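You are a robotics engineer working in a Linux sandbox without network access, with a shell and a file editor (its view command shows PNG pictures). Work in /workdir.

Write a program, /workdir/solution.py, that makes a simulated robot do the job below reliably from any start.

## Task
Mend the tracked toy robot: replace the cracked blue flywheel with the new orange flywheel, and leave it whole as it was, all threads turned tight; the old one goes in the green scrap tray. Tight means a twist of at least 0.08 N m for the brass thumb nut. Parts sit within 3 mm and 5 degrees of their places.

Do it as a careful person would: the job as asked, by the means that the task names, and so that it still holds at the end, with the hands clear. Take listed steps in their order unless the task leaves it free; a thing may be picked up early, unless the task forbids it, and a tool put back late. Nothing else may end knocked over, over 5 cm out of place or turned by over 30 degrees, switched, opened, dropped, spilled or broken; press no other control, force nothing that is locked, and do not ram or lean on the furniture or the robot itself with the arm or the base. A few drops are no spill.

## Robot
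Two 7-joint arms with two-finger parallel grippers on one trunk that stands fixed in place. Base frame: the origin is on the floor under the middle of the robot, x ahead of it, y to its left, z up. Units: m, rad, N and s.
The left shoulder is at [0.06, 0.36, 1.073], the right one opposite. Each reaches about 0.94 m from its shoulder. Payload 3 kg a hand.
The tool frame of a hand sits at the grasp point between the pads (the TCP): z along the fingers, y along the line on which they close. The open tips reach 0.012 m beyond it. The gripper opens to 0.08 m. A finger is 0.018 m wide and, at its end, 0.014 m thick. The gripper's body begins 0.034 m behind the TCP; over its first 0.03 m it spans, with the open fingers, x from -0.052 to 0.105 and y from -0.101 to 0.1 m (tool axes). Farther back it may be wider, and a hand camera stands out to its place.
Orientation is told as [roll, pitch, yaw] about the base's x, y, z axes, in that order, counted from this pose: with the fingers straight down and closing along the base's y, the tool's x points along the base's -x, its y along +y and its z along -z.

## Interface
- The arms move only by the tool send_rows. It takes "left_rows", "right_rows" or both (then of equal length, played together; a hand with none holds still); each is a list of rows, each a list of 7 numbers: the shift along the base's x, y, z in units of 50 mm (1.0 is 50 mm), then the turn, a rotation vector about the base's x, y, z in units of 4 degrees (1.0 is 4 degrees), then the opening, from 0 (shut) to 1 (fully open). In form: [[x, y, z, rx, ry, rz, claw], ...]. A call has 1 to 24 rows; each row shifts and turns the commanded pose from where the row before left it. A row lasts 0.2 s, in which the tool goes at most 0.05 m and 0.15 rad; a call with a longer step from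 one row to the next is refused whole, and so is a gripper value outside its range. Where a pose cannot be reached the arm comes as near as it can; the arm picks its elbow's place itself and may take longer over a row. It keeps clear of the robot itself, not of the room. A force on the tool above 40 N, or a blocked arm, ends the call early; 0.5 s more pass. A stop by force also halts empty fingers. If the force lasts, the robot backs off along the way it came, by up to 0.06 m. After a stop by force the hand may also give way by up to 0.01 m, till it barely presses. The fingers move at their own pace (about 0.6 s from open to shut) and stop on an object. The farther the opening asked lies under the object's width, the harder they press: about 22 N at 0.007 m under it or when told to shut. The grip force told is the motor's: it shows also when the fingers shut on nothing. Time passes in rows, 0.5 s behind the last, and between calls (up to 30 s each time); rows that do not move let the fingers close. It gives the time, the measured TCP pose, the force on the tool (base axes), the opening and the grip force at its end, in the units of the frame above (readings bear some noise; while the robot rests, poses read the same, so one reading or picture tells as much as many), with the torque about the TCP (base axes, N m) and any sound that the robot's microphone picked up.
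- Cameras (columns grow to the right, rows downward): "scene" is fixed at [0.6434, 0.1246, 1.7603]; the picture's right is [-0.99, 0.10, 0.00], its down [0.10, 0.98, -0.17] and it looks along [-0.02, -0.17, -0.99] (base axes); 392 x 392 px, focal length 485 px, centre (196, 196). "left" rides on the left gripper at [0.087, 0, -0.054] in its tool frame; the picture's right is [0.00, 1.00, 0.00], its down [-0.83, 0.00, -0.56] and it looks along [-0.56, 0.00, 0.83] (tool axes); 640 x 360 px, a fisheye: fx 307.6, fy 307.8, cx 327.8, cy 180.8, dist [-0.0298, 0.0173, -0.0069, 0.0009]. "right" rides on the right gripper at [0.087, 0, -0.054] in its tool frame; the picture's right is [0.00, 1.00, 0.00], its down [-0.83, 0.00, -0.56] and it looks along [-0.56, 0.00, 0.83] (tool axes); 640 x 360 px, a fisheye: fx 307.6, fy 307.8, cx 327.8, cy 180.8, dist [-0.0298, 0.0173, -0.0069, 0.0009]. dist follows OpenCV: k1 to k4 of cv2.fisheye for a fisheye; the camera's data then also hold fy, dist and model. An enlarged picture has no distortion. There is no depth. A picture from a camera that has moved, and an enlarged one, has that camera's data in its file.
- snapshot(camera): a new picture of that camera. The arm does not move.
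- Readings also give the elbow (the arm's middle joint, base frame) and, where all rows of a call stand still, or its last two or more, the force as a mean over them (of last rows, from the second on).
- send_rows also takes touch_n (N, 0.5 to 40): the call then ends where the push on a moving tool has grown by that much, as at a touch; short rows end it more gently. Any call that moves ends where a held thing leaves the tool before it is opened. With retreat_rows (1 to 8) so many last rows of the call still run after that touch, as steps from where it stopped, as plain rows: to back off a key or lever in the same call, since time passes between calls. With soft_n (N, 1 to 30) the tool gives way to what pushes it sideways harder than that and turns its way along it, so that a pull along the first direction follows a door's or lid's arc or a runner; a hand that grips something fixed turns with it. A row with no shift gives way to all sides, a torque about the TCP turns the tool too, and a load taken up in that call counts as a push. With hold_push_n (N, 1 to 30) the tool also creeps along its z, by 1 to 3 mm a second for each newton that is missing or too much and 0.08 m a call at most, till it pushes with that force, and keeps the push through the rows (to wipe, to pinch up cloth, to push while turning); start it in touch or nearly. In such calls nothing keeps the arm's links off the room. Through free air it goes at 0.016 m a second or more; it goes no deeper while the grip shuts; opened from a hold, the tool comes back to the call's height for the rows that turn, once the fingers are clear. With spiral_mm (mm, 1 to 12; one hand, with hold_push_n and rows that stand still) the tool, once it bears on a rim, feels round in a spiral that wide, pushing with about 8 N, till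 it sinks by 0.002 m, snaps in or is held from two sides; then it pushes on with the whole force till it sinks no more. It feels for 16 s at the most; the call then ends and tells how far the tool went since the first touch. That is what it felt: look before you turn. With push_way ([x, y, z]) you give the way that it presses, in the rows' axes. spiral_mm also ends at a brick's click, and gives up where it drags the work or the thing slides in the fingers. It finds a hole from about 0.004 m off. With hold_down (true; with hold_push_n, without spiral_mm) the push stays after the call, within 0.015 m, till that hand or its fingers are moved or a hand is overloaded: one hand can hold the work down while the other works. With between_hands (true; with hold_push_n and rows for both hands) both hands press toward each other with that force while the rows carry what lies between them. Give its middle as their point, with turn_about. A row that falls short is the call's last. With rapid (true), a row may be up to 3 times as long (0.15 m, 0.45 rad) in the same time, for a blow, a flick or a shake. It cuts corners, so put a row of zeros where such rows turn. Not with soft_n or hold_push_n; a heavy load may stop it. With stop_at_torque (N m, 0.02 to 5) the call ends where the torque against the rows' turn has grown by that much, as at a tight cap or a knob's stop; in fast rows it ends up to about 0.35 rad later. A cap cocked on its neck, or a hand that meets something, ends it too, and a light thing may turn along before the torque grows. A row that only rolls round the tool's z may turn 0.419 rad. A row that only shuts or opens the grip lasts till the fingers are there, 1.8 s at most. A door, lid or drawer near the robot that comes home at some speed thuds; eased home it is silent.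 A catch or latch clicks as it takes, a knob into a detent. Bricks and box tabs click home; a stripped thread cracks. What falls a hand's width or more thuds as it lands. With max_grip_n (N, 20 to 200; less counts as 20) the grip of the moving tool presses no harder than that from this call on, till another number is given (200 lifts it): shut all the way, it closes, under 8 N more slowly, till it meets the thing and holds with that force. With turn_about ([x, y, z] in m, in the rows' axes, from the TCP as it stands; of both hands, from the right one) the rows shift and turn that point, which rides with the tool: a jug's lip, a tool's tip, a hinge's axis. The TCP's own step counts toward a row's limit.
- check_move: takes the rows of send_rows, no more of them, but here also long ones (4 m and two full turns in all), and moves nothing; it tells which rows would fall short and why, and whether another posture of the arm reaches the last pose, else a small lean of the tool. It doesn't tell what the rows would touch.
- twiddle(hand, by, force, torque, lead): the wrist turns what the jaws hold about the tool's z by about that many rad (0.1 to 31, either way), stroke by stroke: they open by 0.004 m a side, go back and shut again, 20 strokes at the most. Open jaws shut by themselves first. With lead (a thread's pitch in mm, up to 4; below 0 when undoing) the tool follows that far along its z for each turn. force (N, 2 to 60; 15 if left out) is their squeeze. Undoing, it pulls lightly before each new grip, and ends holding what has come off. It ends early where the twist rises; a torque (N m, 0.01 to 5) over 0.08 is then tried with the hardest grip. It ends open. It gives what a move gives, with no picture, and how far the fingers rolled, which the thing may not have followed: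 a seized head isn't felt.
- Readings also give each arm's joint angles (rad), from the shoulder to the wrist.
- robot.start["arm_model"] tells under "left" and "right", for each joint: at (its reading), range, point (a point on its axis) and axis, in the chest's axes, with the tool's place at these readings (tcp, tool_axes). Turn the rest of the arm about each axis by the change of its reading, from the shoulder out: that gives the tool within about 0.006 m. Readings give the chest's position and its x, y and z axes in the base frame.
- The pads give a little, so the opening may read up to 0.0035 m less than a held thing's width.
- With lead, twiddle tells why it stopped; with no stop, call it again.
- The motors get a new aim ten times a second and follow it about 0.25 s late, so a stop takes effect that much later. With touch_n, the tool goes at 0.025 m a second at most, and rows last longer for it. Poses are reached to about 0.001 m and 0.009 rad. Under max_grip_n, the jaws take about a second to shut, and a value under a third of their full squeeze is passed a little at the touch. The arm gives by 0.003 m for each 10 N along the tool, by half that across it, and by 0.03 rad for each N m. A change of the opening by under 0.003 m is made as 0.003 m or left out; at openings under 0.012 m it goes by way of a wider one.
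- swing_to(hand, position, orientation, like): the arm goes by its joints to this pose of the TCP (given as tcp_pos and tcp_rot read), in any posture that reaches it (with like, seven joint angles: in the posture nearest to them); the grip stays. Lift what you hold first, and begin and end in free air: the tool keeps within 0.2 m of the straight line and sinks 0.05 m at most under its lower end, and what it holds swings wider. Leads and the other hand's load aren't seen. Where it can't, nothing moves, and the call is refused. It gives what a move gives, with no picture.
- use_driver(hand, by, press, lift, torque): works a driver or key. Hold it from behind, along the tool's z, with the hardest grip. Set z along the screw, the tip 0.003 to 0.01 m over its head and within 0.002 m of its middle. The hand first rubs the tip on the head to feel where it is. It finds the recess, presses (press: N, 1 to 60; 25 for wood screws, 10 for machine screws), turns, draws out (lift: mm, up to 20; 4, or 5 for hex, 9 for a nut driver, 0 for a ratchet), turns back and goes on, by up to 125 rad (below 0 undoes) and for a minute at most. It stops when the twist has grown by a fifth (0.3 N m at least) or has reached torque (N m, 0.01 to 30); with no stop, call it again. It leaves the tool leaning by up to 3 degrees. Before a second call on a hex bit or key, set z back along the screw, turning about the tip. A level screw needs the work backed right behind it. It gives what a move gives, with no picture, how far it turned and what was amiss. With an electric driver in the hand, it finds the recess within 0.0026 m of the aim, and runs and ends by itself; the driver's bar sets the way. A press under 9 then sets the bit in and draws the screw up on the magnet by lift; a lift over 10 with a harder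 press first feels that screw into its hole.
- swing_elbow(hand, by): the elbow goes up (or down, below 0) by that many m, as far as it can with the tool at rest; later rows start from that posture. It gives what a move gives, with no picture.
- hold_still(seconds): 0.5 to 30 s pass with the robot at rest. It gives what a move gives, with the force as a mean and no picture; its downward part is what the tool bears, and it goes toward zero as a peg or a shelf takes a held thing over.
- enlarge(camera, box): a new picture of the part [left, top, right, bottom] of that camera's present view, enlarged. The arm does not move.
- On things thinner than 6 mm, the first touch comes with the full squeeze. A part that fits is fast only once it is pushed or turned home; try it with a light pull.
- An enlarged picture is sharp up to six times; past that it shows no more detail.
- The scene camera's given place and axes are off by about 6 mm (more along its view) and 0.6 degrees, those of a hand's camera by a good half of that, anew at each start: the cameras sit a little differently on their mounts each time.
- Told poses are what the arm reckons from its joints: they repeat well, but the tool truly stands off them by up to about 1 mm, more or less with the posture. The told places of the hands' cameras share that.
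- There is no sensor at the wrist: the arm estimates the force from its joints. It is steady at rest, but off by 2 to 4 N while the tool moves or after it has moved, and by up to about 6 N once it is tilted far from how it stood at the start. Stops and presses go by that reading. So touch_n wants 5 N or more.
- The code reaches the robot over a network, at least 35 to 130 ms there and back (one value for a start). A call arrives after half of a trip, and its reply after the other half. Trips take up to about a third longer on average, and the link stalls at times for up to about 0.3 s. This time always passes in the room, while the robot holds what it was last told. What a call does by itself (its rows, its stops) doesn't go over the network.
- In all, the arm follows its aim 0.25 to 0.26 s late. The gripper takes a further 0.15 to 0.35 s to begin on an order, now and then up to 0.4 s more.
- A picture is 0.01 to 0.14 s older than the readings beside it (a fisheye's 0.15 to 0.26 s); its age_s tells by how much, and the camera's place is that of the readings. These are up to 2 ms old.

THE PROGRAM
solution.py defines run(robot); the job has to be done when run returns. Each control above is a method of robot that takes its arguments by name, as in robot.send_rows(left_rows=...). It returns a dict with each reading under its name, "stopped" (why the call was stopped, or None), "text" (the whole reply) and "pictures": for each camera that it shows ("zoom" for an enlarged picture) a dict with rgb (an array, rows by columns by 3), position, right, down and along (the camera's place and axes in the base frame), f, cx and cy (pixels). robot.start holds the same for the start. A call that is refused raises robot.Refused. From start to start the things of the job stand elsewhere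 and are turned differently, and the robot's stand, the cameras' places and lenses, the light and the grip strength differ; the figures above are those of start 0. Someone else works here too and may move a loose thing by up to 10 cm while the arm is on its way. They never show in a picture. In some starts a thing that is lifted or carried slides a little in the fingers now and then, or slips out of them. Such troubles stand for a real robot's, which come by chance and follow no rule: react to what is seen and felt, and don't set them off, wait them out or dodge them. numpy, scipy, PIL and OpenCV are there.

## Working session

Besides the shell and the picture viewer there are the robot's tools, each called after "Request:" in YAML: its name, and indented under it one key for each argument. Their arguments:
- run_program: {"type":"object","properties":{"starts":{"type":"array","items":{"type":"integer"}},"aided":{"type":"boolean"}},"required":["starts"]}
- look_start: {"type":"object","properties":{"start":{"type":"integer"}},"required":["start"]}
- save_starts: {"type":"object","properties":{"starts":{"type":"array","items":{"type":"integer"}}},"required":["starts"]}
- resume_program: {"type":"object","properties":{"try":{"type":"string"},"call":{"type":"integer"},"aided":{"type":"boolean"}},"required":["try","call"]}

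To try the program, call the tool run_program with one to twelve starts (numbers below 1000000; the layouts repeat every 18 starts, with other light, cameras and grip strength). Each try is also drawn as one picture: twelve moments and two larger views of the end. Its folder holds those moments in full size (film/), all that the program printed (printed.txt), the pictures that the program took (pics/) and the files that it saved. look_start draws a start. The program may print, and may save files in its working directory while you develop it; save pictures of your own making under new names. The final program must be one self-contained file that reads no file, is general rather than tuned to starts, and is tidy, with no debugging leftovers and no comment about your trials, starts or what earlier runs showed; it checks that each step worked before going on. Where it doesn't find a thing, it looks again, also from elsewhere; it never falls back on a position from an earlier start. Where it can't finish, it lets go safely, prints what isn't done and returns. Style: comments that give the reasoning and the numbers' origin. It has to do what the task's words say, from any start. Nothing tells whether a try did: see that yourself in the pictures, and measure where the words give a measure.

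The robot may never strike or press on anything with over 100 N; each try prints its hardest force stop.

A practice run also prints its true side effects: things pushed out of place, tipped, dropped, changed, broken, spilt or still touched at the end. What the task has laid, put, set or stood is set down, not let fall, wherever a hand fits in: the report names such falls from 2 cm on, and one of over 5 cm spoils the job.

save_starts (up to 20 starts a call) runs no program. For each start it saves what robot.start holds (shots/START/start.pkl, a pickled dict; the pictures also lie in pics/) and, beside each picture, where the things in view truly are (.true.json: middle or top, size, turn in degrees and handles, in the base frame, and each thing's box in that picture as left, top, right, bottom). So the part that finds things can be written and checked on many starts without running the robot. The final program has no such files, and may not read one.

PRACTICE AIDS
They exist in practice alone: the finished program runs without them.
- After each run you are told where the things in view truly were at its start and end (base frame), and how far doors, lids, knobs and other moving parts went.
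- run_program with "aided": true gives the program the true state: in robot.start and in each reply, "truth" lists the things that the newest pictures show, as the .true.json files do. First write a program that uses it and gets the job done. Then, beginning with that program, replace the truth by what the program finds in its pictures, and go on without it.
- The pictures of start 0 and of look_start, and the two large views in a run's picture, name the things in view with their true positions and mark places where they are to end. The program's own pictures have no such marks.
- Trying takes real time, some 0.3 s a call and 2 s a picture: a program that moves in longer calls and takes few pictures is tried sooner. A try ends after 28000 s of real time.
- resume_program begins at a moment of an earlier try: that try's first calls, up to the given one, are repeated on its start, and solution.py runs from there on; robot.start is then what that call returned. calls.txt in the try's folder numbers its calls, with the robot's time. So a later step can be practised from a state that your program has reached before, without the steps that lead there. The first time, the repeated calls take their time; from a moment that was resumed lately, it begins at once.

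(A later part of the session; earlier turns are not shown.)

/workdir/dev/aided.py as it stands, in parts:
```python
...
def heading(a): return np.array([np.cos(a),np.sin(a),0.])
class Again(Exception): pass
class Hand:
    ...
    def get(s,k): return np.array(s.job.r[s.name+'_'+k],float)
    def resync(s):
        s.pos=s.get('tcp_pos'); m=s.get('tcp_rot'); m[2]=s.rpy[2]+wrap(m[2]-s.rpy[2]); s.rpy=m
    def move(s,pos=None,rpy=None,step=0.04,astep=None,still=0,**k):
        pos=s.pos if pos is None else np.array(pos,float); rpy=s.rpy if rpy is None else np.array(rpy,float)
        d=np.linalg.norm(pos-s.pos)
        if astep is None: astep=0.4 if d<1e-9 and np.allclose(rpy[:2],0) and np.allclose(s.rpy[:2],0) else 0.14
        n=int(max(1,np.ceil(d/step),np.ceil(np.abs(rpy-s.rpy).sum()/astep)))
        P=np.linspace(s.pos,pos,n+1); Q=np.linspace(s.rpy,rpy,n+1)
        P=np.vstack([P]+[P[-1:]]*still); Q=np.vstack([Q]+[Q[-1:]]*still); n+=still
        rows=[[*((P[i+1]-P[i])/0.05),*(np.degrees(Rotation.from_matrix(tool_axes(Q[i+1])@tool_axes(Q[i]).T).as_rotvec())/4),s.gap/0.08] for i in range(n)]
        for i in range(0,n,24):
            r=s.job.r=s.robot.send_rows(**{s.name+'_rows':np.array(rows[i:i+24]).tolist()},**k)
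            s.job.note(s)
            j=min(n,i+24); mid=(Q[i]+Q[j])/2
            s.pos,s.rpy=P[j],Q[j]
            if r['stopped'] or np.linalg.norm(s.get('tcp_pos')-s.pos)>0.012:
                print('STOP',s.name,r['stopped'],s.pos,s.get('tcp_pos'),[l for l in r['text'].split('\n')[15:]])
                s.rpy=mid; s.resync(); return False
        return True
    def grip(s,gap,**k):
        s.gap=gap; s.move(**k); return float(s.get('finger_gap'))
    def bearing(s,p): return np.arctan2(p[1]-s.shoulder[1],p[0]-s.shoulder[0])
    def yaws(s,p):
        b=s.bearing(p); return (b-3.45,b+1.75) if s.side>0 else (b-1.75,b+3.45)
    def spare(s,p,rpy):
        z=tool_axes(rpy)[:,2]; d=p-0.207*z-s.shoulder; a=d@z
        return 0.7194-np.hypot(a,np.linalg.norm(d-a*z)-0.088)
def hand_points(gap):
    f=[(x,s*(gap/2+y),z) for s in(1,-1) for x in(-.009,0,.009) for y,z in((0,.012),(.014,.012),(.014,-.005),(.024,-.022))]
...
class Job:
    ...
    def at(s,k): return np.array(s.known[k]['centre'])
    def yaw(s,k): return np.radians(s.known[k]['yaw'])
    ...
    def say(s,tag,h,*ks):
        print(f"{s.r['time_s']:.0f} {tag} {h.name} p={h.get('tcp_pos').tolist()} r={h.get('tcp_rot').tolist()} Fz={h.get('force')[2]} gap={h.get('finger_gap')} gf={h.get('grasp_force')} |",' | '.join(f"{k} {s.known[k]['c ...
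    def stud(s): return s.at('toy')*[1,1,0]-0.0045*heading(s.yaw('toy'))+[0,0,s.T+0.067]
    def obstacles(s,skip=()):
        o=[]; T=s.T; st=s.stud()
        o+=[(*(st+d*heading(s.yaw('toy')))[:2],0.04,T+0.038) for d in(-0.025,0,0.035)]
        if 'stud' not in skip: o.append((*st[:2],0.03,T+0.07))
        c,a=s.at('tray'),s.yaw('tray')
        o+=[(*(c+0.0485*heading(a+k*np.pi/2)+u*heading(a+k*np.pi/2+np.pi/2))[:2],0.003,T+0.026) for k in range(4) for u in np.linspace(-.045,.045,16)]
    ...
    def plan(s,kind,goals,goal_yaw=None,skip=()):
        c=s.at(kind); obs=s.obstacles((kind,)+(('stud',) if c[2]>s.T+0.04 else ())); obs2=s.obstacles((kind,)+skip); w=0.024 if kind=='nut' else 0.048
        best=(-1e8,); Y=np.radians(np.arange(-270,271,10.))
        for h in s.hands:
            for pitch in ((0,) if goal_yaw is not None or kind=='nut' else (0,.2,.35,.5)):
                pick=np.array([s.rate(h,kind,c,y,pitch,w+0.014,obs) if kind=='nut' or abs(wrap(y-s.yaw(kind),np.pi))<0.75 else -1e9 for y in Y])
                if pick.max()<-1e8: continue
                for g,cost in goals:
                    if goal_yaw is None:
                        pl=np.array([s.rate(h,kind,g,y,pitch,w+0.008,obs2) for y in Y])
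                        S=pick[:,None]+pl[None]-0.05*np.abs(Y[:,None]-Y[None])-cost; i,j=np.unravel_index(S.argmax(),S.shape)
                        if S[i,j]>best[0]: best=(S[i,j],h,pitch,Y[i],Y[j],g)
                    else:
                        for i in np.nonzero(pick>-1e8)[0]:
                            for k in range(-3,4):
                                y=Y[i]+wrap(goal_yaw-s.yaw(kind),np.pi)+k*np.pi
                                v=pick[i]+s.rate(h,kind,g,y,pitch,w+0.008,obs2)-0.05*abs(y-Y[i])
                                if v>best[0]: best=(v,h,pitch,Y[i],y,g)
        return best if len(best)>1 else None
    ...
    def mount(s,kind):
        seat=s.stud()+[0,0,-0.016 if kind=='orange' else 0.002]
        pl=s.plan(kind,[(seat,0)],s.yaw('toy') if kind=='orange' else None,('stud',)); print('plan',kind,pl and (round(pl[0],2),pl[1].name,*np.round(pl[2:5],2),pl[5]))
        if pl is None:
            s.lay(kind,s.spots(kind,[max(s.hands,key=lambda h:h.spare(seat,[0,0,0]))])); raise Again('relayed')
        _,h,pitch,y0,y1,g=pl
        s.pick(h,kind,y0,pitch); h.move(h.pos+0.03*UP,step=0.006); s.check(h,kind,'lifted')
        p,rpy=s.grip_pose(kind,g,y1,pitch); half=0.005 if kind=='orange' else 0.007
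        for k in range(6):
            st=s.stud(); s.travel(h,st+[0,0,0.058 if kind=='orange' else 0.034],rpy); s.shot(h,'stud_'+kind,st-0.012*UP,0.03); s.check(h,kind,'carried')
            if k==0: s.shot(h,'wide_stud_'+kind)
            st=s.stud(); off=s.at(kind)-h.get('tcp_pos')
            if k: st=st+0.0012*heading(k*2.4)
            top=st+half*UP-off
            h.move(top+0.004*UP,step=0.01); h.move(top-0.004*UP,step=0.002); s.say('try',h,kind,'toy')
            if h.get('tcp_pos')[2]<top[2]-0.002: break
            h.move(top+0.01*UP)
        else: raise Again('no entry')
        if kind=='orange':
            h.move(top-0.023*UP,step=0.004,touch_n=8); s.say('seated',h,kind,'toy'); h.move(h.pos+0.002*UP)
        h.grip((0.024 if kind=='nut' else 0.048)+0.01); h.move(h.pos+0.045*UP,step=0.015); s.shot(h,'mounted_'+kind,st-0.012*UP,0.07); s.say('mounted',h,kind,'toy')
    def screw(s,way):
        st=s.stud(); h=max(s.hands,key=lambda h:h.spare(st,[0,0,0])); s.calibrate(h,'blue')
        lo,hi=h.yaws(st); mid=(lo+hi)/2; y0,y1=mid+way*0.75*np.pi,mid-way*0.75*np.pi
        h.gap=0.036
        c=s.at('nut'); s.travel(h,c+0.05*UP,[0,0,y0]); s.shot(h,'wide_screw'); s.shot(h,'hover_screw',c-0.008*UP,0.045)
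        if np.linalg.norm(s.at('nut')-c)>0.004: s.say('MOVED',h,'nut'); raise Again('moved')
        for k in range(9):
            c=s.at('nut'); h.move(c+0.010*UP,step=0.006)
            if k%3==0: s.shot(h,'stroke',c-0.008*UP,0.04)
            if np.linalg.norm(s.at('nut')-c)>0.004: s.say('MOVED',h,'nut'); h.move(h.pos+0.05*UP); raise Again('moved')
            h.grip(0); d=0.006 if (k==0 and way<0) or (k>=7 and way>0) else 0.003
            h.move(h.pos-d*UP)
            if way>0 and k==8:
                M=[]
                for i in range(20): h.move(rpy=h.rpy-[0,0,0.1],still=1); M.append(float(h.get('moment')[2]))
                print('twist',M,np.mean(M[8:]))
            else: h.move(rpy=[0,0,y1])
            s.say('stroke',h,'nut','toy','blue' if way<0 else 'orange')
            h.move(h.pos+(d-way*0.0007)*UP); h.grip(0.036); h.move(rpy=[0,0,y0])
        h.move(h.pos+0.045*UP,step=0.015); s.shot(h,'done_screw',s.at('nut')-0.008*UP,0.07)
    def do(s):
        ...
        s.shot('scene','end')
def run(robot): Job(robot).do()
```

```bash
cd /workdir; cat dev/tile.py; cat runs/013_start0/printed.txt | head -150; ls runs/013_start0 | head -30; cat shots/0/pics/000_scene.true.json | head -c 4000
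```

```text
import sys,cv2,numpy as np
out=sys.argv[1]; cols=int(sys.argv[2]); W=int(sys.argv[3]); fs=sys.argv[4:]
ims=[]
for f in fs:
    im=cv2.imread(f); h,w=im.shape[:2]; s=W/w
    im=cv2.resize(im,None,fx=s,fy=s,interpolation=cv2.INTER_AREA if s<1 else cv2.INTER_CUBIC)
    cv2.putText(im,'/'.join(f.split('/')[-3::2]),(3,14),0,0.45,(0,255,255),1)
    ims.append(im)
H=max(i.shape[0] for i in ims)
ims=[np.pad(i,((0,H-i.shape[0]),(0,W-i.shape[1]),(0,0))) for i in ims]
while len(ims)%cols: ims.append(np.zeros_like(ims[0]))
cv2.imwrite(out,np.vstack([np.hstack(ims[i:i+cols]) for i in range(0,len(ims),cols)]))
45 stroke right p=[0.8206, -0.1307, 0.8719] r=[-0.002, 0.005, -2.791] Fz=9.2 gap=0.0227 gf=21.8 | nut [0.821, -0.131, 0.864] 153.0 0 | toy [0.819, -0.135, 0.833] -117.0 0 | blue [0.821, -0.131, 0.851] -117.0 0
56 stroke right p=[0.8209, -0.1305, 0.8733] r=[0.0, 0.004, -2.787] Fz=4.4 gap=0.0227 gf=21.8 | nut [0.821, -0.131, 0.865] 64.0 0 | toy [0.819, -0.135, 0.833] -116.0 0 | blue [0.821, -0.131, 0.851] -116.0 0
67 stroke right p=[0.8201, -0.1303, 0.8743] r=[-0.002, 0.001, -2.788] Fz=5.1 gap=0.0227 gf=22.2 | nut [0.82, -0.131, 0.866] -26.0 0 | toy [0.818, -0.135, 0.833] -117.0 0 | blue [0.82, -0.131, 0.851] -116.0 0
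78 stroke right p=[0.8196, -0.1304, 0.8754] r=[-0.002, 0.003, -2.787] Fz=4.8 gap=0.0227 gf=22.2 | nut [0.82, -0.131, 0.866] -116.0 0 | toy [0.818, -0.135, 0.833] -117.0 0 | blue [0.82, -0.131, 0.851] -117.0 0
89 stroke right p=[0.8195, -0.1306, 0.8751] r=[-0.004, 0.004, -2.789] Fz=5.1 gap=0.0227 gf=22.0 | nut [0.82, -0.131, 0.867] 154.0 0 | toy [0.818, -0.135, 0.833] -117.0 0 | blue [0.82, -0.131, 0.851] -117.0 0
100 stroke right p=[0.8195, -0.1305, 0.8765] r=[0.0, 0.002, -2.789] Fz=5.6 gap=0.0227 gf=22.0 | nut [0.82, -0.131, 0.868] 64.0 0 | toy [0.818, -0.135, 0.833] -117.0 0 | blue [0.82, -0.131, 0.851] -117.0 0
111 stroke right p=[0.8198, -0.1305, 0.8771] r=[0.0, 0.004, -2.787] Fz=6.3 gap=0.0227 gf=21.7 | nut [0.82, -0.131, 0.869] -26.0 0 | toy [0.818, -0.135, 0.833] -117.0 0 | blue [0.82, -0.131, 0.851] -117.0 0
122 stroke right p=[0.8198, -0.1306, 0.8784] r=[0.0, 0.005, -2.782] Fz=4.9 gap=0.0227 gf=22.4 | nut [0.82, -0.131, 0.869] -116.0 0 | toy [0.818, -0.135, 0.833] -117.0 0 | blue [0.82, -0.131, 0.851] -116.0 0
132 stroke right p=[0.8197, -0.1302, 0.8777] r=[0.002, 0.003, -2.786] Fz=3.1 gap=0.0227 gf=22.2 | nut [0.82, -0.131, 0.869] 154.0 0 | toy [0.818, -0.135, 0.833] -117.0 0 | blue [0.82, -0.131, 0.851] -116.0 0
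plan nut (np.float64(2.58), 'right', np.float64(0.0), np.float64(0.17), np.float64(0.17), array([ 0.703, -0.135,  0.807]))
146 gripped right p=[0.8192, -0.1306, 0.8771] r=[0.0, 0.0, 0.173] Fz=0.3 gap=0.0232 gf=22.1 | nut [0.82, -0.131, 0.869] 154.0 0 | toy [0.818, -0.135, 0.833] -117.0 0
147 lifted right p=[0.8194, -0.1305, 0.9077] r=[0.0, 0.0, 0.173] Fz=-0.4 gap=0.0232 gf=22.1 | nut [0.82, -0.131, 0.9] 154.0 0 | toy [0.818, -0.135, 0.833] -117.0 0
149 carried right p=[0.7023, -0.1347, 0.8985] r=[-0.002, -0.002, 0.173] Fz=-0.7 gap=0.0232 gf=21.6 | nut [0.703, -0.135, 0.891] 154.0 0 | toy [0.818, -0.135, 0.833] -117.0 0
153 laid right p=[0.7026, -0.1346, 0.815] r=[0.0, 0.0, 0.173] Fz=4.0 gap=0.0232 gf=22.0 | nut [0.703, -0.135, 0.807] 154.0 0
156 left right p=[0.7022, -0.1347, 0.8641] r=[0.0, -0.002, 0.173] Fz=-0.6 gap=0.0321 gf=0.0 | nut [0.703, -0.135, 0.807] 154.0 0 | toy [0.818, -0.135, 0.833] -117.0 0
plan blue (np.float64(1.26), 'right', np.float64(0.0), np.float64(0.87), np.float64(0.87), array([ 0.693, -0.004,  0.809]))
164 gripped right p=[0.8192, -0.1304, 0.8584] r=[0.0, -0.002, 0.874] Fz=0.0 gap=0.0459 gf=21.8 | blue [0.819, -0.131, 0.851] -116.0 0 | toy [0.818, -0.135, 0.833] -117.0 0
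165 lifted right p=[0.8193, -0.1303, 0.8884] r=[0.0, -0.003, 0.874] Fz=-1.1 gap=0.0459 gf=21.8 | blue [0.819, -0.131, 0.881] -116.0 0 | toy [0.818, -0.135, 0.833] -117.0 0
169 carried right p=[0.6926, -0.0039, 0.8986] r=[0.0, -0.002, 0.874] Fz=-1.1 gap=0.0459 gf=22.3 | blue [0.693, -0.005, 0.892] -116.0 0 | toy [0.818, -0.135, 0.833] -117.0 0
173 laid right p=[0.6928, -0.0038, 0.8162] r=[0.0, -0.002, 0.874] Fz=5.5 gap=0.0459 gf=21.9 | blue [0.693, -0.004, 0.809] -116.0 0
177 left right p=[0.6921, -0.0031, 0.8655] r=[0.0, -0.003, 0.874] Fz=-0.7 gap=0.0559 gf=0.0 | blue [0.692, -0.004, 0.809] -116.0 0 | toy [0.818, -0.135, 0.833] -117.0 0
plan orange None
plan orange (np.float64(2.38), 'left', np.float64(0.0), np.float64(-1.57), np.float64(-1.57), array([0.682, 0.125, 0.805]))
227 gripped left p=[0.7218, 0.2, 0.8141] r=[0.002, 0.002, -1.569] Fz=2.1 gap=0.047 gf=22.2 | orange [0.721, 0.2, 0.805] 53.0 0 | toy [0.818, -0.135, 0.833] -117.0 0
228 lifted left p=[0.7217, 0.1995, 0.8446] r=[0.002, 0.002, -1.569] Fz=-1.0 gap=0.047 gf=21.9 | orange [0.721, 0.2, 0.835] 53.0 0 | toy [0.818, -0.135, 0.833] -117.0 0
231 carried left p=[0.6776, 0.1253, 0.9009] r=[-0.005, -0.002, -1.569] Fz=0.9 gap=0.047 gf=21.5 | orange [0.676, 0.125, 0.892] 53.0 1 | toy [0.818, -0.135, 0.833] -117.0 0
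235 laid left p=[0.6776, 0.1242, 0.8142] r=[0.002, -0.002, -1.569] Fz=5.9 gap=0.0464 gf=20.9 | orange [0.677, 0.125, 0.805] 50.0 0
238 left left p=[0.6774, 0.1253, 0.8638] r=[0.004, -0.002, -1.569] Fz=0.5 gap=0.0564 gf=0.2 | orange [0.677, 0.125, 0.805] 50.0 0 | toy [0.818, -0.135, 0.833] -117.0 0
AGAIN relayed
plan orange (np.float64(1.64), 'right', np.float64(0.0), np.float64(1.4), np.float64(1.62), array([ 0.82004296, -0.13099047,  0.851     ]))
254 gripped right p=[0.6771, 0.1264, 0.8122] r=[0.0, 0.0, 1.398] Fz=3.3 gap=0.0473 gf=22.0 | orange [0.677, 0.125, 0.805] 50.0 0 | toy [0.818, -0.135, 0.833] -117.0 0
256 lifted right p=[0.677, 0.1265, 0.8414] r=[0.0, 0.0, 1.398] Fz=-1.2 gap=0.0473 gf=21.5 | orange [0.677, 0.125, 0.834] 50.0 0 | toy [0.818, -0.135, 0.833] -117.0 0
259 carried right p=[0.8196, -0.1302, 0.9223] r=[0.003, 0.002, 1.625] Fz=-0.9 gap=0.047 gf=21.4 | orange [0.82, -0.132, 0.914] 58.0 0 | toy [0.818, -0.135, 0.833] -117.0 0
263 try right p=[0.8195, -0.1285, 0.8739] r=[0.002, 0.002, 1.623] Fz=-0.7 gap=0.047 gf=21.3 | orange [0.82, -0.13, 0.866] 58.0 0 | toy [0.817, -0.134, 0.833] -117.0 0
265 seated right p=[0.8198, -0.1285, 0.8591] r=[0.0, 0.004, 1.624] Fz=4.9 gap=0.047 gf=21.4 | orange [0.82, -0.13, 0.851] 57.0 0 | toy [0.818, -0.134, 0.833] -117.0 0
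268 mounted right p=[0.8197, -0.1285, 0.9023] r=[0.002, 0.004, 1.624] Fz=-1.2 gap=0.0581 gf=0.1 | orange [0.82, -0.13, 0.851] 57.0 0 | toy [0.818, -0.134, 0.833] -117.0 0
plan nut (np.float64(2.42), 'right', np.float64(0.0), np.float64(0.17), np.float64(0.17), array([ 0.82004296, -0.12999047,  0.869     ]))
276 gripped right p=[0.7029, -0.1329, 0.8142] r=[0.003, 0.0, 0.18] Fz=0.7 gap=0.0232 gf=22.0 | nut [0.703, -0.133, 0.807] 153.0 1 | toy [0.818, -0.134, 0.833] -117.0 0
278 lifted right p=[0.703, -0.1333, 0.8442] r=[0.003, 0.0, 0.18] Fz=-0.2 gap=0.0232 gf=21.6 | nut [0.703, -0.134, 0.837] 153.0 1 | toy [0.818, -0.134, 0.833] -117.0 0
281 carried right p=[0.8198, -0.1275, 0.8983] r=[0.003, 0.0, 0.18] Fz=0.0 gap=0.0232 gf=22.0 | nut [0.82, -0.128, 0.89] 153.0 1 | toy [0.818, -0.134, 0.833] -117.0 0
284 try right p=[0.8205, -0.1276, 0.8814] r=[0.003, -0.004, 0.18] Fz=9.5 gap=0.0232 gf=21.6 | nut [0.821, -0.128, 0.874] 153.0 1 | toy [0.818, -0.134, 0.833] -117.0 0
286 carried right p=[0.82, -0.1278, 0.898] r=[0.003, 0.0, 0.18] Fz=-1.8 gap=0.0232 gf=22.0 | nut [0.82, -0.128, 0.891] 153.0 1 | toy [0.818, -0.134, 0.833] -117.0 0
289 try right p=[0.8197, -0.1267, 0.8812] r=[0.004, -0.005, 0.18] Fz=9.9 gap=0.0232 gf=21.9 | nut [0.82, -0.127, 0.874] 153.0 1 | toy [0.818, -0.134, 0.833] -117.0 0
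292 carried right p=[0.8204, -0.1279, 0.8982] r=[0.004, 0.0, 0.18] Fz=-0.9 gap=0.023 gf=21.8 | nut [0.82, -0.128, 0.891] 153.0 1 | toy [0.818, -0.134, 0.833] -117.0 0
295 try right p=[0.8211, -0.1287, 0.8812] r=[0.004, -0.003, 0.18] Fz=9.1 gap=0.023 gf=22.0 | nut [0.821, -0.129, 0.874] 153.0 2 | toy [0.818, -0.134, 0.833] -117.0 0
297 carried right p=[0.8198, -0.1274, 0.8977] r=[0.003, 0.0, 0.18] Fz=-0.7 gap=0.023 gf=22.4 | nut [0.82, -0.128, 0.891] 153.0 2 | toy [0.818, -0.134, 0.833] -117.0 0
300 try right p=[0.8216, -0.126, 0.8813] r=[0.003, -0.005, 0.18] Fz=9.5 gap=0.0227 gf=22.2 | nut [0.822, -0.126, 0.874] 147.0 2 | toy [0.818, -0.134, 0.833] -117.0 0
302 carried right p=[0.8199, -0.1272, 0.8984] r=[0.004, 0.0, 0.179] Fz=-1.3 gap=0.0227 gf=21.6 | nut [0.82, -0.128, 0.891] 147.0 2 | toy [0.818, -0.134, 0.833] -117.0 0
305 try right p=[0.8199, -0.1268, 0.8813] r=[0.003, -0.003, 0.18] Fz=8.0 gap=0.0227 gf=21.6 | nut [0.82, -0.127, 0.874] 147.0 2 | toy [0.818, -0.134, 0.833] -117.0 0
308 carried right p=[0.8198, -0.1279, 0.8984] r=[0.004, 0.0, 0.18] Fz=-0.5 gap=0.0227 gf=21.9 | nut [0.82, -0.128, 0.891] 147.0 2 | toy [0.818, -0.134, 0.833] -117.0 0
311 try right p=[0.821, -0.1276, 0.8814] r=[0.004, -0.004, 0.18] Fz=6.8 gap=0.0227 gf=21.8 | nut [0.821, -0.128, 0.874] 147.0 2 | toy [0.818, -0.134, 0.833] -117.0 0
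AGAIN no entry
plan nut (np.float64(2.19), 'right', np.float64(0.0), np.float64(1.22), np.float64(1.22), array([ 0.82004296, -0.12999047,  0.869     ]))
315 MOVED right p=[0.8216, -0.1271, 0.9336] r=[0.002, 0.0, 1.227] Fz=-1.3 gap=0.0378 gf=0.1 | nut [0.882, -0.089, 0.807] 156.0 0
AGAIN moved
plan nut None
plan nut None
AGAIN no plan
plan nut None
plan nut None
AGAIN no plan
GIVE UP
calls.txt
film
film.png
log.jsonl
p001.png
p002.png
p003.png
p004.png
p005.png
p006.png
p007.png
p008.png
p009.png
p010.png
p011.png
p012.png
p013.png
p014.png
p015.png
p016.png
p017.png
p018.png
p019.png
p020.png
p021.png
p022.png
p023.png
p024.png
p025.png
p026.png
{"time_s": 0.0, "things": [{"name": "tracked toy robot", "centre": [0.819, -0.135, 0.833], "size": [0.115, 0.069, 0.067], "yaw": -117.0, "tilt": 0, "foot_top_z": [0.8, 0.867], "box": [68, 128, 119, 189]}, {"name": "orange flywheel", "centre": [0.726, 0.2, 0.805], "size": [0.058, 0.048, 0.01], "yaw": 54.0, "tilt": 0, "foot_top_z": [0.8, 0.81], "box": [143, 309, 168, 338]}, {"name": "brass thumb nut", "centre": [0.821, -0.131, 0.863], "size": [0.024, 0.024, 0.014], "yaw": -117.0, "tilt": 0, "foot_top_z": [0.856, 0.87], "box": [82, 145, 96, 158]}, {"name": "cracked blue flywheel", "centre": [0.821, -0.131, 0.851], "size": [0.058, 0.048, 0.01], "yaw": -117.0, "tilt": 0, "foot_top_z": [0.846, 0.856], "box": [78, 139, 104, 168]}, {"name": "green scrap tray", "top": [0.693, -0.004, 0.804], "size": [0.094, 0.094], "yaw": 94.0}, {"name": "green scrap tray", "centre": [0.693, -0.004, 0.813], "size": [0.1, 0.1, 0.026], "yaw": 94.0, "tilt": 0, "foot_top_z": [0.8, 0.826], "box": [135, 186, 192, 244]}]}
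```

```bash
cd /workdir; python3 -c "
import json
for l in open('runs/013_start0/log.jsonl'):
    e=json.loads(l); print(e['n'],e['tag'],e.get('hand'),e.get('tcp'),e.get('rot'),round(e['cam']['f']))
"; head -1 runs/013_start0/log.jsonl | head -c 900; echo; sed -n 4p runs/013_start0/log.jsonl | head -c 900; echo; sed -n 2p runs/013_start0/log.jsonl | head -c 900; cd runs/013_start0; python3 ../../dev/tile.py ../../dev/t.png 4 400 p004.png p005.png p006.png p007.png p008.png p009.png p010.png p012.png p013.png p016.png p018.png p019.png
```

```text
1 survey None None None 485
2 survey left [0.3996, 0.4194, 1.1002] [0.0, 0.0, -0.002] 308
3 survey right [0.4002, -0.4197, 1.0999] [0.002, -0.002, 0.002] 308
4 cal_blue right [0.8213, -0.1312, 0.9113] [-0.002, -0.002, -1.159] 933
5 cal_blue right [0.8211, -0.1311, 0.9114] [-0.002, -0.001, 0.342] 933
6 cal_blue right [0.8219, -0.1316, 0.9111] [-0.002, 0.0, 1.942] 937
7 cal_blue right [0.8215, -0.1313, 0.9111] [-0.002, 0.003, -2.845] 933
8 cal_blue right [0.7935, -0.1399, 0.9037] [0.003, 0.503, -2.843] 938
9 cal_blue right [0.7912, -0.1396, 0.9131] [0.002, -0.447, 0.295] 1005
10 cal_blue right [0.8104, -0.1341, 0.9995] [0.0, 0.0, 0.294] 1506
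11 wide_screw right [0.8204, -0.1306, 0.9118] [0.002, 0.0, -1.22] 308
12 hover_screw right [0.8204, -0.1306, 0.9118] [0.002, 0.0, -1.22] 912
13 stroke right [0.8203, -0.1305, 0.8708] [0.002, 0.0, -1.215] 743
14 stroke right [0.8197, -0.1306, 0.8745] [0.0, -0.002, -1.213] 743
15 stroke right [0.8195, -0.1304, 0.8764] [0.0, 0.002, -1.213] 747
16 done_screw right [0.8192, -0.1304, 0.9231] [0.0, -0.002, -1.213] 538
17 wide_nut right [0.8196, -0.1307, 0.9224] [-0.002, 0.0, 0.178] 308
18 hover_nut right [0.8196, -0.1307, 0.9224] [-0.002, 0.0, 0.178] 1406
19 at_nut right [0.8192, -0.1305, 0.8772] [-0.002, 0.0, 0.173] 1298
20 lifted_nut right [0.8194, -0.1305, 0.9077] [0.0, 0.0, 0.173] 1262
21 wide_lay_nut right [0.7023, -0.1347, 0.8985] [-0.002, -0.002, 0.173] 308
22 carried_nut right [0.7023, -0.1347, 0.8985] [-0.002, -0.002, 0.173] 1262
23 after_nut right [0.7022, -0.1347, 0.8641] [0.0, -0.002, 0.173] 510
24 wide_blue right [0.8193, -0.1298, 0.9031] [0.001, -0.002, 0.878] 308
25 hover_blue right [0.8193, -0.1298, 0.9031] [0.001, -0.002, 0.878] 874
26 at_blue right [0.8191, -0.1304, 0.8584] [0.0, -0.002, 0.874] 700
27 lifted_blue right [0.8193, -0.1303, 0.8884] [0.0, -0.003, 0.874] 693
28 wide_lay_blue right [0.6926, -0.0039, 0.8986] [0.0, -0.002, 0.874] 308
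29 carried_blue right [0.6926, -0.0039, 0.8986] [0.0, -0.002, 0.874] 693
30 after_blue right [0.6921, -0.0031, 0.8655] [0.0, -0.003, 0.874] 505
31 cal_orange left [0.7252, 0.1997, 0.9004] [-0.002, 0.0, 2.901] 1150
32 cal_orange left [0.7252, 0.1995, 0.9006] [0.002, 0.0, -1.888] 1149
33 cal_orange left [0.7248, 0.1999, 0.9007] [0.0, 0.0, -0.285] 1152
34 cal_orange left [0.7245, 0.1992, 0.9002] [-0.004, 0.002, 1.217] 1153
35 cal_orange left [0.695, 0.207, 0.9] [0.002, 0.497, 2.91] 1256
36 cal_orange left [0.6924, 0.2064, 0.9005] [-0.002, -0.449, -0.234] 1120
37 cal_orange left [0.7221, 0.1998, 0.9554] [0.003, -0.002, -0.232] 1478
38 wide_orange left [0.7219, 0.2, 0.8592] [0.002, 0.004, -1.569] 308
39 hover_orange left [0.7219, 0.2, 0.8592] [0.002, 0.004, -1.569] 891
40 at_orange left [0.7218, 0.2, 0.8143] [0.002, 0.004, -1.569] 706
41 lifted_orange left [0.7217, 0.1995, 0.8446] [0.002, 0.002, -1.569] 693
42 wide_lay_orange left [0.6776, 0.1253, 0.9009] [-0.005, -0.002, -1.569] 308
43 carried_orange left [0.6776, 0.1253, 0.9009] [-0.005, -0.002, -1.569] 693
44 after_orange left [0.6774, 0.1253, 0.8638] [0.004, -0.002, -1.569] 519
45 wide_orange right [0.6766, 0.1266, 0.8558] [0.0, -0.002, 1.398] 308
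46 hover_orange right [0.6766, 0.1266, 0.8558] [0.0, -0.002, 1.398] 859
47 at_orange right [0.677, 0.1263, 0.8122] [0.0, -0.002, 1.398] 693
48 lifted_orange right [0.677, 0.1265, 0.8414] [0.0, 0.0, 1.398] 693
49 stud_orange right [0.8196, -0.1302, 0.9223] [0.003, 0.002, 1.625] 1537
50 carried_orange right [0.8196, -0.1302, 0.9223] [0.003, 0.002, 1.625] 693
51 wide_stud_orange right [0.8196, -0.1302, 0.9223] [0.003, 0.002, 1.625] 308
52 mounted_orange right [0.8197, -0.1285, 0.9023] [0.002, 0.004, 1.624] 464
53 wide_nut right [0.7028, -0.133, 0.8599] [0.003, -0.002, 0.18] 308
54 hover_nut right [0.7028, -0.133, 0.8599] [0.003, -0.002, 0.18] 1396
55 at_nut right [0.7029, -0.1329, 0.8142] [0.003, 0.0, 0.18] 1267
56 lifted_nut right [0.703, -0.1333, 0.8442] [0.003, 0.0, 0.18] 1262
57 stud_nut right [0.8198, -0.1275, 0.8983] [0.003, 0.0, 0.18] 1293
58 carried_nut right [0.8198, -0.1275, 0.8983] [0.003, 0.0, 0.18] 1262
59 wide_stud_nut right [0.8198, -0.1275, 0.8983] [0.003, 0.0, 0.18] 308
60 stud_nut right [0.82, -0.1278, 0.898] [0.003, 0.0, 0.18] 1293
61 carried_nut right [0.82, -0.1278, 0.898] [0.003, 0.0, 0.18] 1262
62 stud_nut right [0.8204, -0.1279, 0.8982] [0.004, 0.0, 0.18] 1294
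63 carried_nut right [0.8204, -0.1279, 0.8982] [0.004, 0.0, 0.18] 1262
64 stud_nut right [0.8198, -0.1274, 0.8977] [0.003, 0.0, 0.18] 1292
65 carried_nut right [0.8198, -0.1274, 0.8977] [0.003, 0.0, 0.18] 1262
66 stud_nut right [0.8199, -0.1272, 0.8984] [0.004, 0.0, 0.179] 1304
67 carried_nut right [0.8199, -0.1272, 0.8984] [0.004, 0.0, 0.179] 1262
68 stud_nut right [0.8198, -0.1279, 0.8984] [0.004, 0.0, 0.18] 1294
69 carried_nut right [0.8198, -0.1279, 0.8984] [0.004, 0.0, 0.18] 1262
70 wide_nut right [0.8216, -0.1271, 0.9336] [0.002, 0.0, 1.227] 308
71 hover_nut right [0.8216, -0.1271, 0.9336] [0.002, 0.0, 1.227] 1374
72 end None None None 485
{"n": 1, "tag": "survey", "cam": {"position": [0.6434, 0.1246, 1.7603], "right": [-0.9949, 0.1011, 0.0], "down": [0.0996, 0.9807, -0.1685], "along": [-0.017, -0.1676, -0.9857], "f": 485.0, "cx": 196.0, "cy": 196.0, "age_s": 0.057}, "truth": {"toy": {"name": "tracked toy robot", "centre": [0.819, -0.135, 0.833], "size": [0.115, 0.069, 0.067], "yaw": -117.0, "tilt": 0, "foot_top_z": [0.8, 0.867]}, "orange": {"name": "orange flywheel", "centre": [0.726, 0.2, 0.805], "size": [0.058, 0.048, 0.01], "yaw": 54.0, "tilt": 0, "foot_top_z": [0.8, 0.81]}, "nut": {"name": "brass thumb nut", "centre": [0.821, -0.131, 0.863], "size": [0.024, 0.024, 0.014], "yaw": -117.0, "tilt": 0, "foot_top_z": [0.856, 0.87]}, "blue": {"name": "cracked blue flywheel", "centre": [0.821, -0.131, 0.851], "size": [0.058, 0.048, 0.01], "yaw": -117.0, "tilt": 0, "foot_top_z": [0.846, 0.856]}, "tray": {"name": "green scrap t
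{"n": 4, "tag": "cal_blue", "cam": {"position": [0.7864, -0.0524, 0.9654], "right": [0.916, 0.4011, -0.0004], "down": [0.3315, -0.7567, 0.5634], "along": [0.2257, -0.5163, -0.8262], "f": 933.2, "cx": 320.9, "cy": 264.4, "age_s": 0.175}, "truth": {"toy": {"name": "tracked toy robot", "centre": [0.819, -0.135, 0.833], "size": [0.115, 0.069, 0.067], "yaw": -117.0, "tilt": 0, "foot_top_z": [0.8, 0.867]}, "orange": {"name": "orange flywheel", "centre": [0.726, 0.2, 0.805], "size": [0.058, 0.048, 0.01], "yaw": 54.0, "tilt": 0, "foot_top_z": [0.8, 0.81]}, "nut": {"name": "brass thumb nut", "centre": [0.821, -0.131, 0.863], "size": [0.024, 0.024, 0.014], "yaw": -117.0, "tilt": 0, "foot_top_z": [0.856, 0.87]}, "blue": {"name": "cracked blue flywheel", "centre": [0.821, -0.131, 0.851], "size": [0.058, 0.048, 0.01], "yaw": -117.0, "tilt": 0, "foot_top_z": [0.846, 0.856]}, "tray": {"name": "green sc
{"n": 2, "tag": "survey", "cam": {"position": [0.3131, 0.4194, 1.1544], "right": [0.0006, 1.0, 0.0005], "down": [0.8261, -0.0007, 0.5635], "along": [0.5635, 0.0001, -0.8261], "f": 307.6, "cx": 327.8, "cy": 180.8, "fy": 307.8, "dist": [-0.0298, 0.0173, -0.0069, 0.0009], "model": "fisheye", "age_s": 0.223}, "truth": {"toy": {"name": "tracked toy robot", "centre": [0.819, -0.135, 0.833], "size": [0.115, 0.069, 0.067], "yaw": -117.0, "tilt": 0, "foot_top_z": [0.8, 0.867]}, "orange": {"name": "orange flywheel", "centre": [0.726, 0.2, 0.805], "size": [0.058, 0.048, 0.01], "yaw": 54.0, "tilt": 0, "foot_top_z": [0.8, 0.81]}, "nut": {"name": "brass thumb nut", "centre": [0.821, -0.131, 0.863], "size": [0.024, 0.024, 0.014], "yaw": -117.0, "tilt": 0, "foot_top_z": [0.856, 0.87]}, "blue": {"name": "cracked blue flywheel", "centre": [0.821, -0.131, 0.851], "size": [0.058, 0.048, 0.01], "yaw": -117.0
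```

View /workdir/dev/t.png

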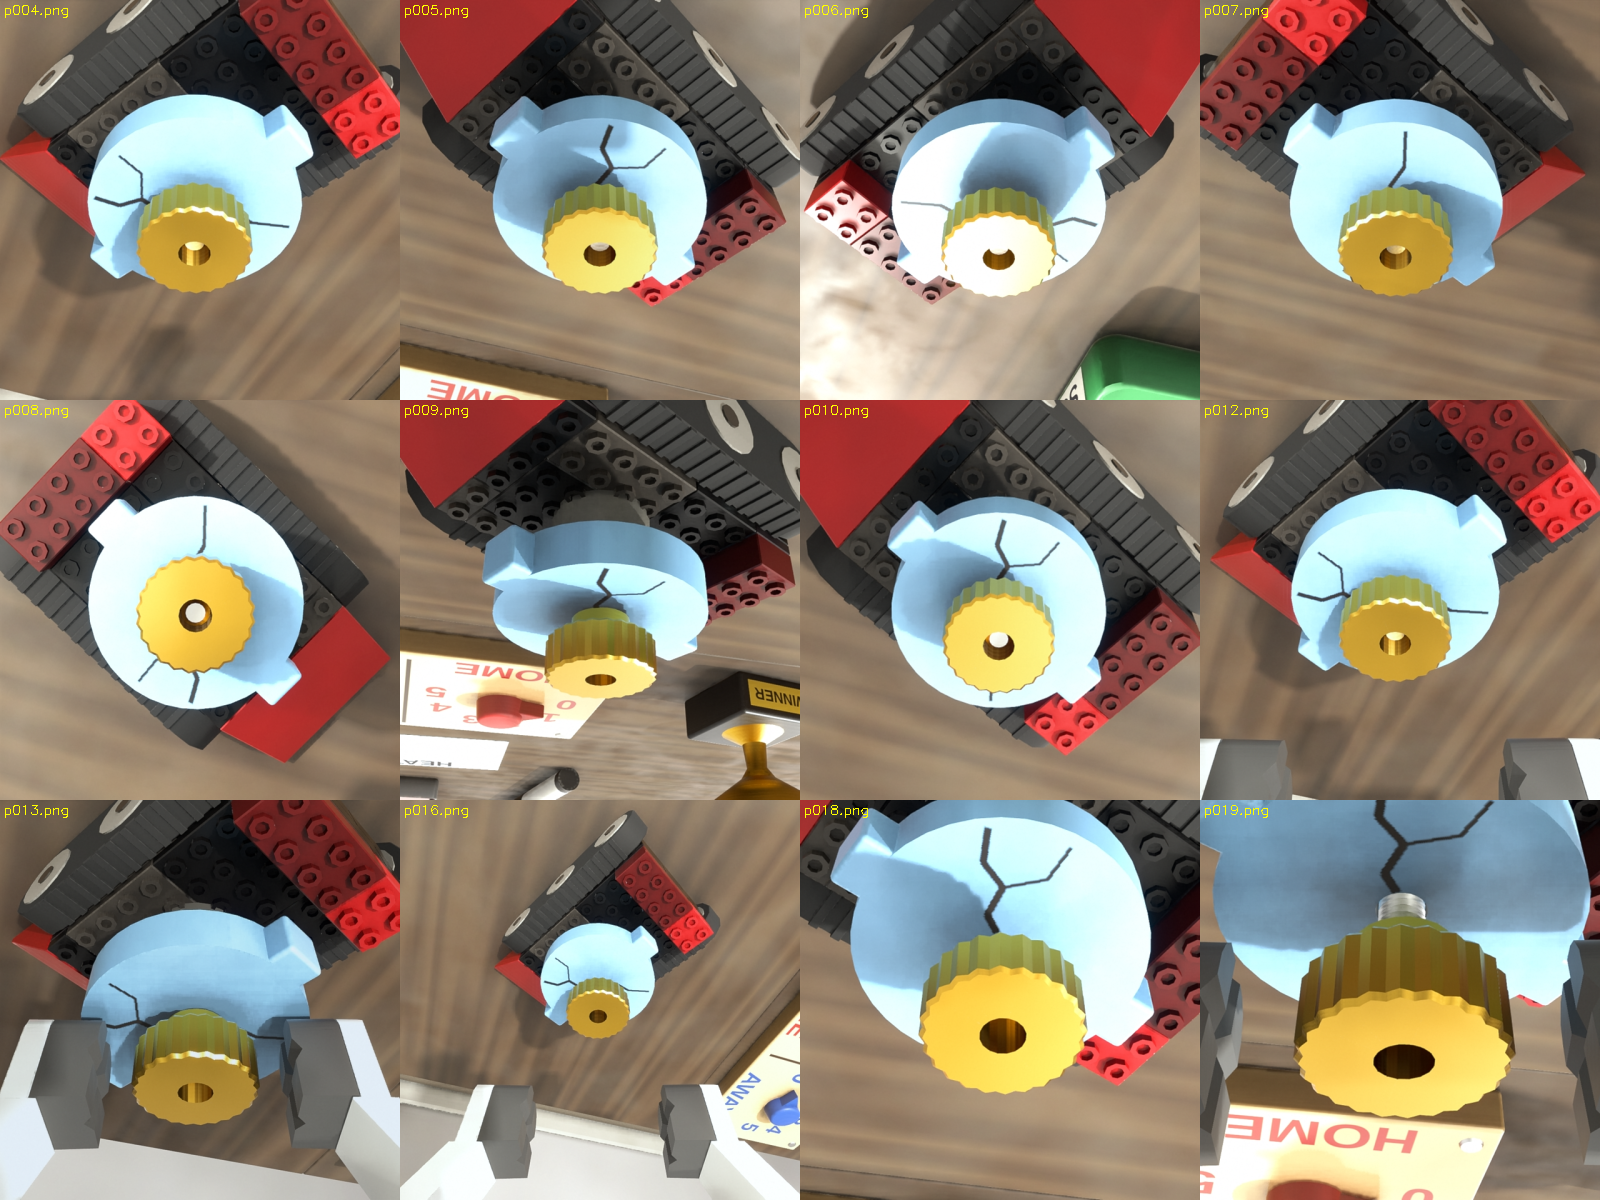

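```bash
cd /workdir/runs/013_start0; python3 ../../dev/tile.py ../../dev/t.png 4 400 p020.png p023.png p025.png p027.png p030.png p033.png p035.png p039.png p041.png p049.png p050.png p052.png p054.png p057.png p058.png p068.png
```

```text
(no output)
```

View /workdir/dev/t.png

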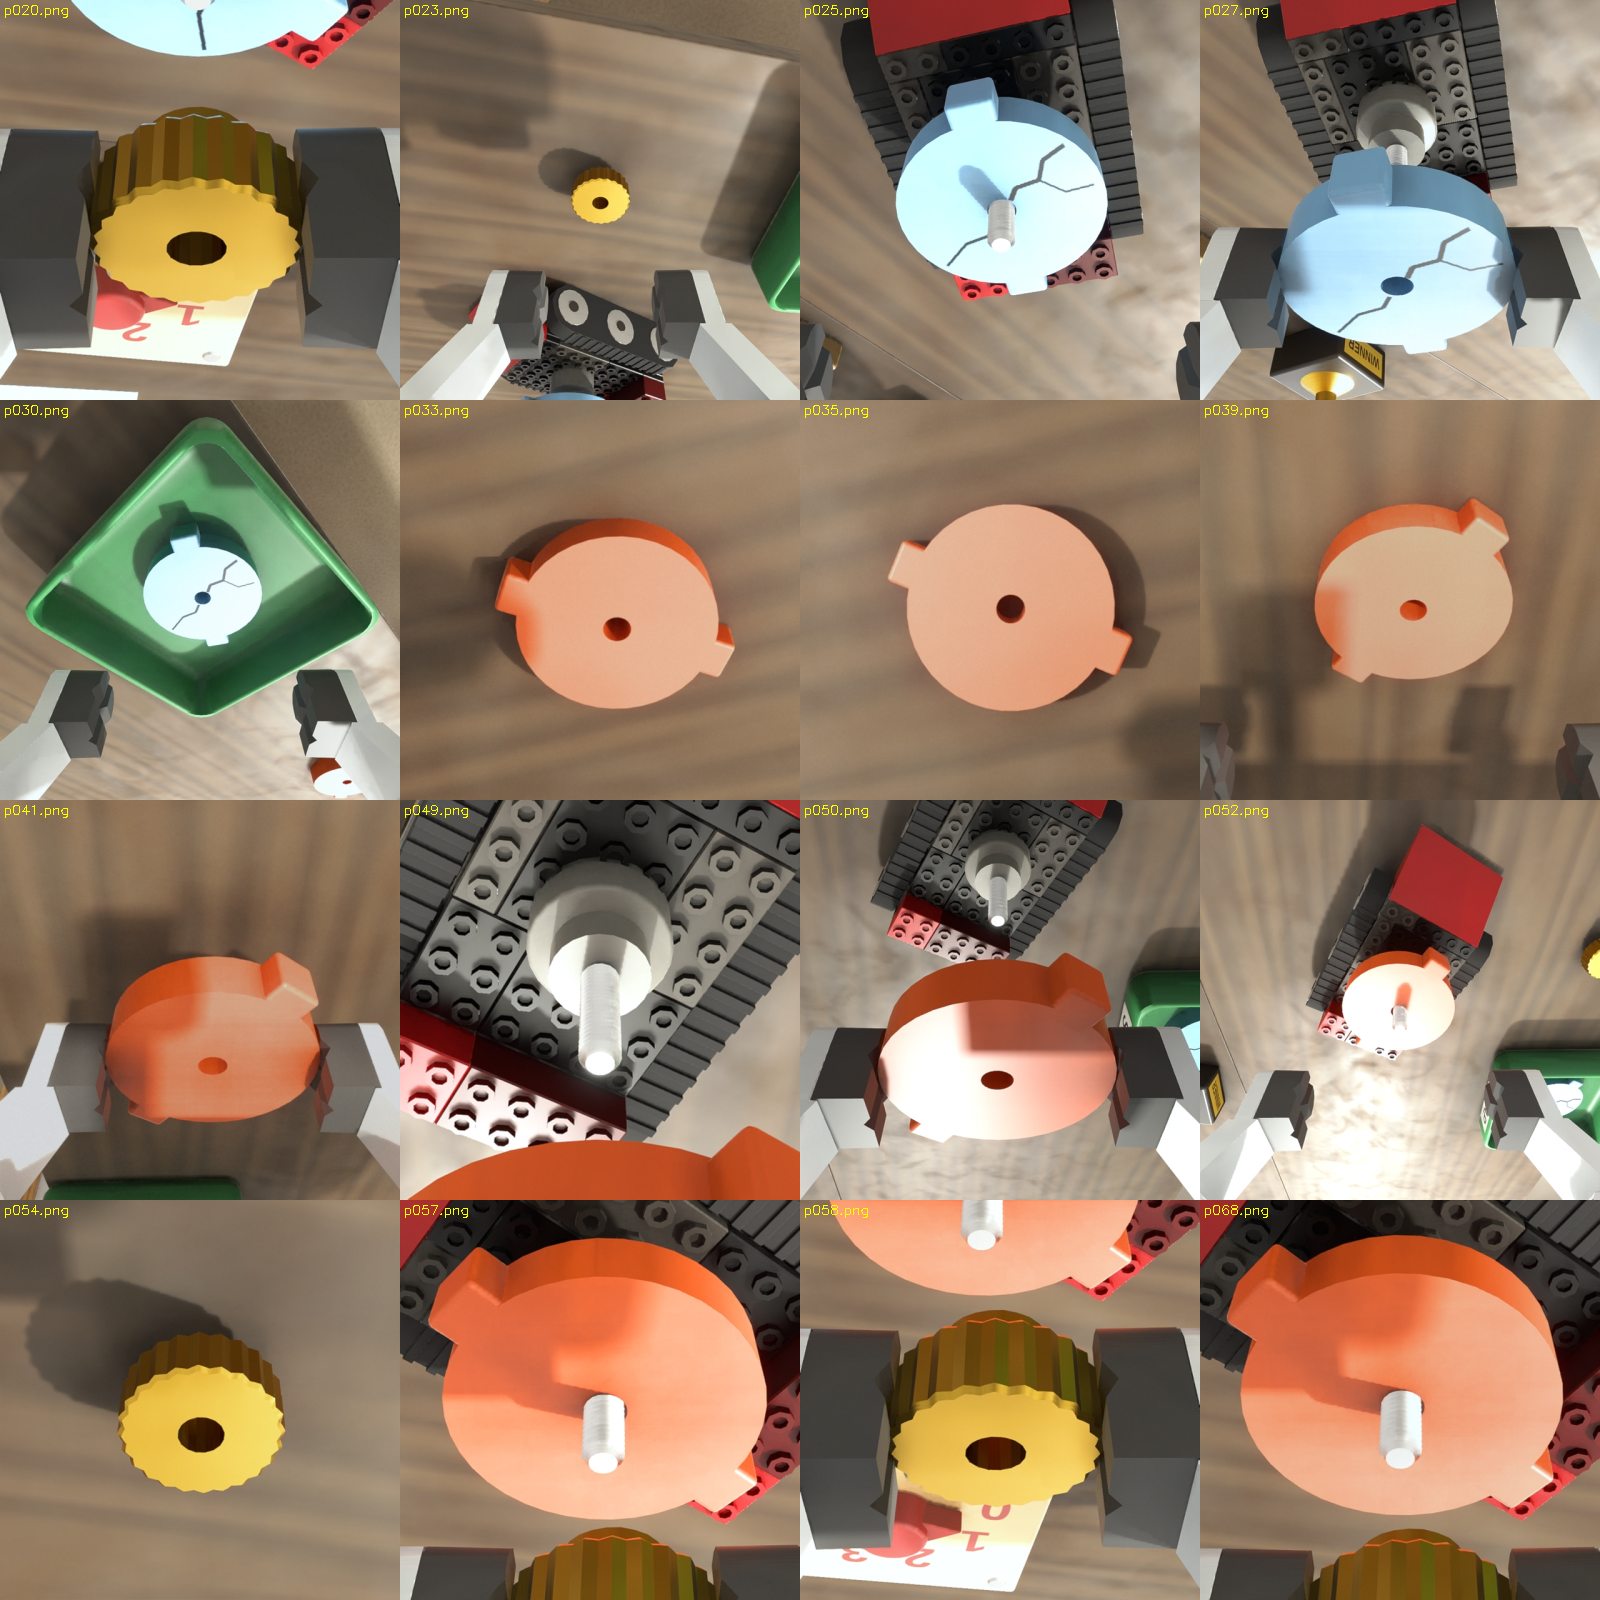

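```bash
cd /workdir; python3 - <<'E'
s=open('dev/aided.py').read()
s=s.replace("""                s.rpy=mid; s.resync(); return False
        return True
""","""                s.rpy=mid; s.resync(); return False
        if d>0.025 and s.pos[2]>0.89: s.pos=s.pos+0.4*(s.get('tcp_pos')-s.pos)
        return True
    def settle(s,p):
        s.move(p,step=0.01,still=1)
        for k in range(4):
            e=p-s.get('tcp_pos'); e[2]=0
            if np.linalg.norm(e)<0.0004: break
            s.move(s.pos+e,still=1)
        return k,np.round(e,4)
""")
s=s.replace("""    def stud(s): return s.at('toy')*[1,1,0]-0.0045*heading(s.yaw('toy'))+[0,0,s.T+0.067]
""","""    def stud(s):
        p=s.at('toy')*[1,1,0]-0.0045*heading(s.yaw('toy'))+[0,0,s.T+0.067]
        for k in('blue','orange'):
            if np.linalg.norm(s.at(k)-p+0.016*UP)<0.003: p[:2]=s.at(k)[:2]
        return p
""")
s=s.replace("""for pitch in ((0,) if goal_yaw is not None or kind=='nut' else (0,.2,.35,.5)):""","""for pitch in ((0,) if goal_yaw is not None or 'stud' in skip else (0,.2,.35,.5)):""")
s=s.replace("""            if k: st=st+0.0012*heading(k*2.4)
            top=st+half*UP-off
            h.move(top+0.004*UP,step=0.01); h.move(top-0.004*UP,step=0.002); s.say('try',h,kind,'toy')
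            if h.get('tcp_pos')[2]<top[2]-0.002: break
            h.move(top+0.01*UP)
        else: raise Again('no entry')""","""            top=st+half*UP-off
            print('settle',h.settle(top+0.003*UP)); h.move(h.pos-0.007*UP,step=0.002); s.say('try',h,kind,'toy')
            if h.get('tcp_pos')[2]<top[2]-0.002: break
            ok=h.move(still=2,hold_push_n=8,spiral_mm=3); h.resync(); s.say('spiral',h,kind,'toy')
            if h.get('tcp_pos')[2]<top[2]-0.002: break
            h.move(top+0.01*UP)
        else: raise SystemExit""")
s=s.replace("h.move(top-0.023*UP,step=0.004,touch_n=8)","h.move([*h.pos[:2],top[2]-0.023],step=0.004,touch_n=8)")
s=s.replace("""            s.say('stroke',h,'nut','toy','blue' if way<0 else 'orange')""","""            if k in(0,8): s.say('stroke',h,'nut','toy','blue' if way<0 else 'orange')""")
s=s.replace("def run(robot): Job(robot).do()","""def run(robot):
    import io,contextlib
    with open('out.txt','w') as f, contextlib.redirect_stdout(f):
        try: Job(robot).do()
        except SystemExit: print('EXIT')
    print(''.join(l[:150]+'\\n' for l in open('out.txt').read().split('\\n') if any(w in l for w in('AGAIN','MOVED','LOST','GIVE','EXIT','spiral '))))""")
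open('dev/aided.py','w').write(s)
E
cp dev/aided.py solution.py
```

```text
(no output)
```

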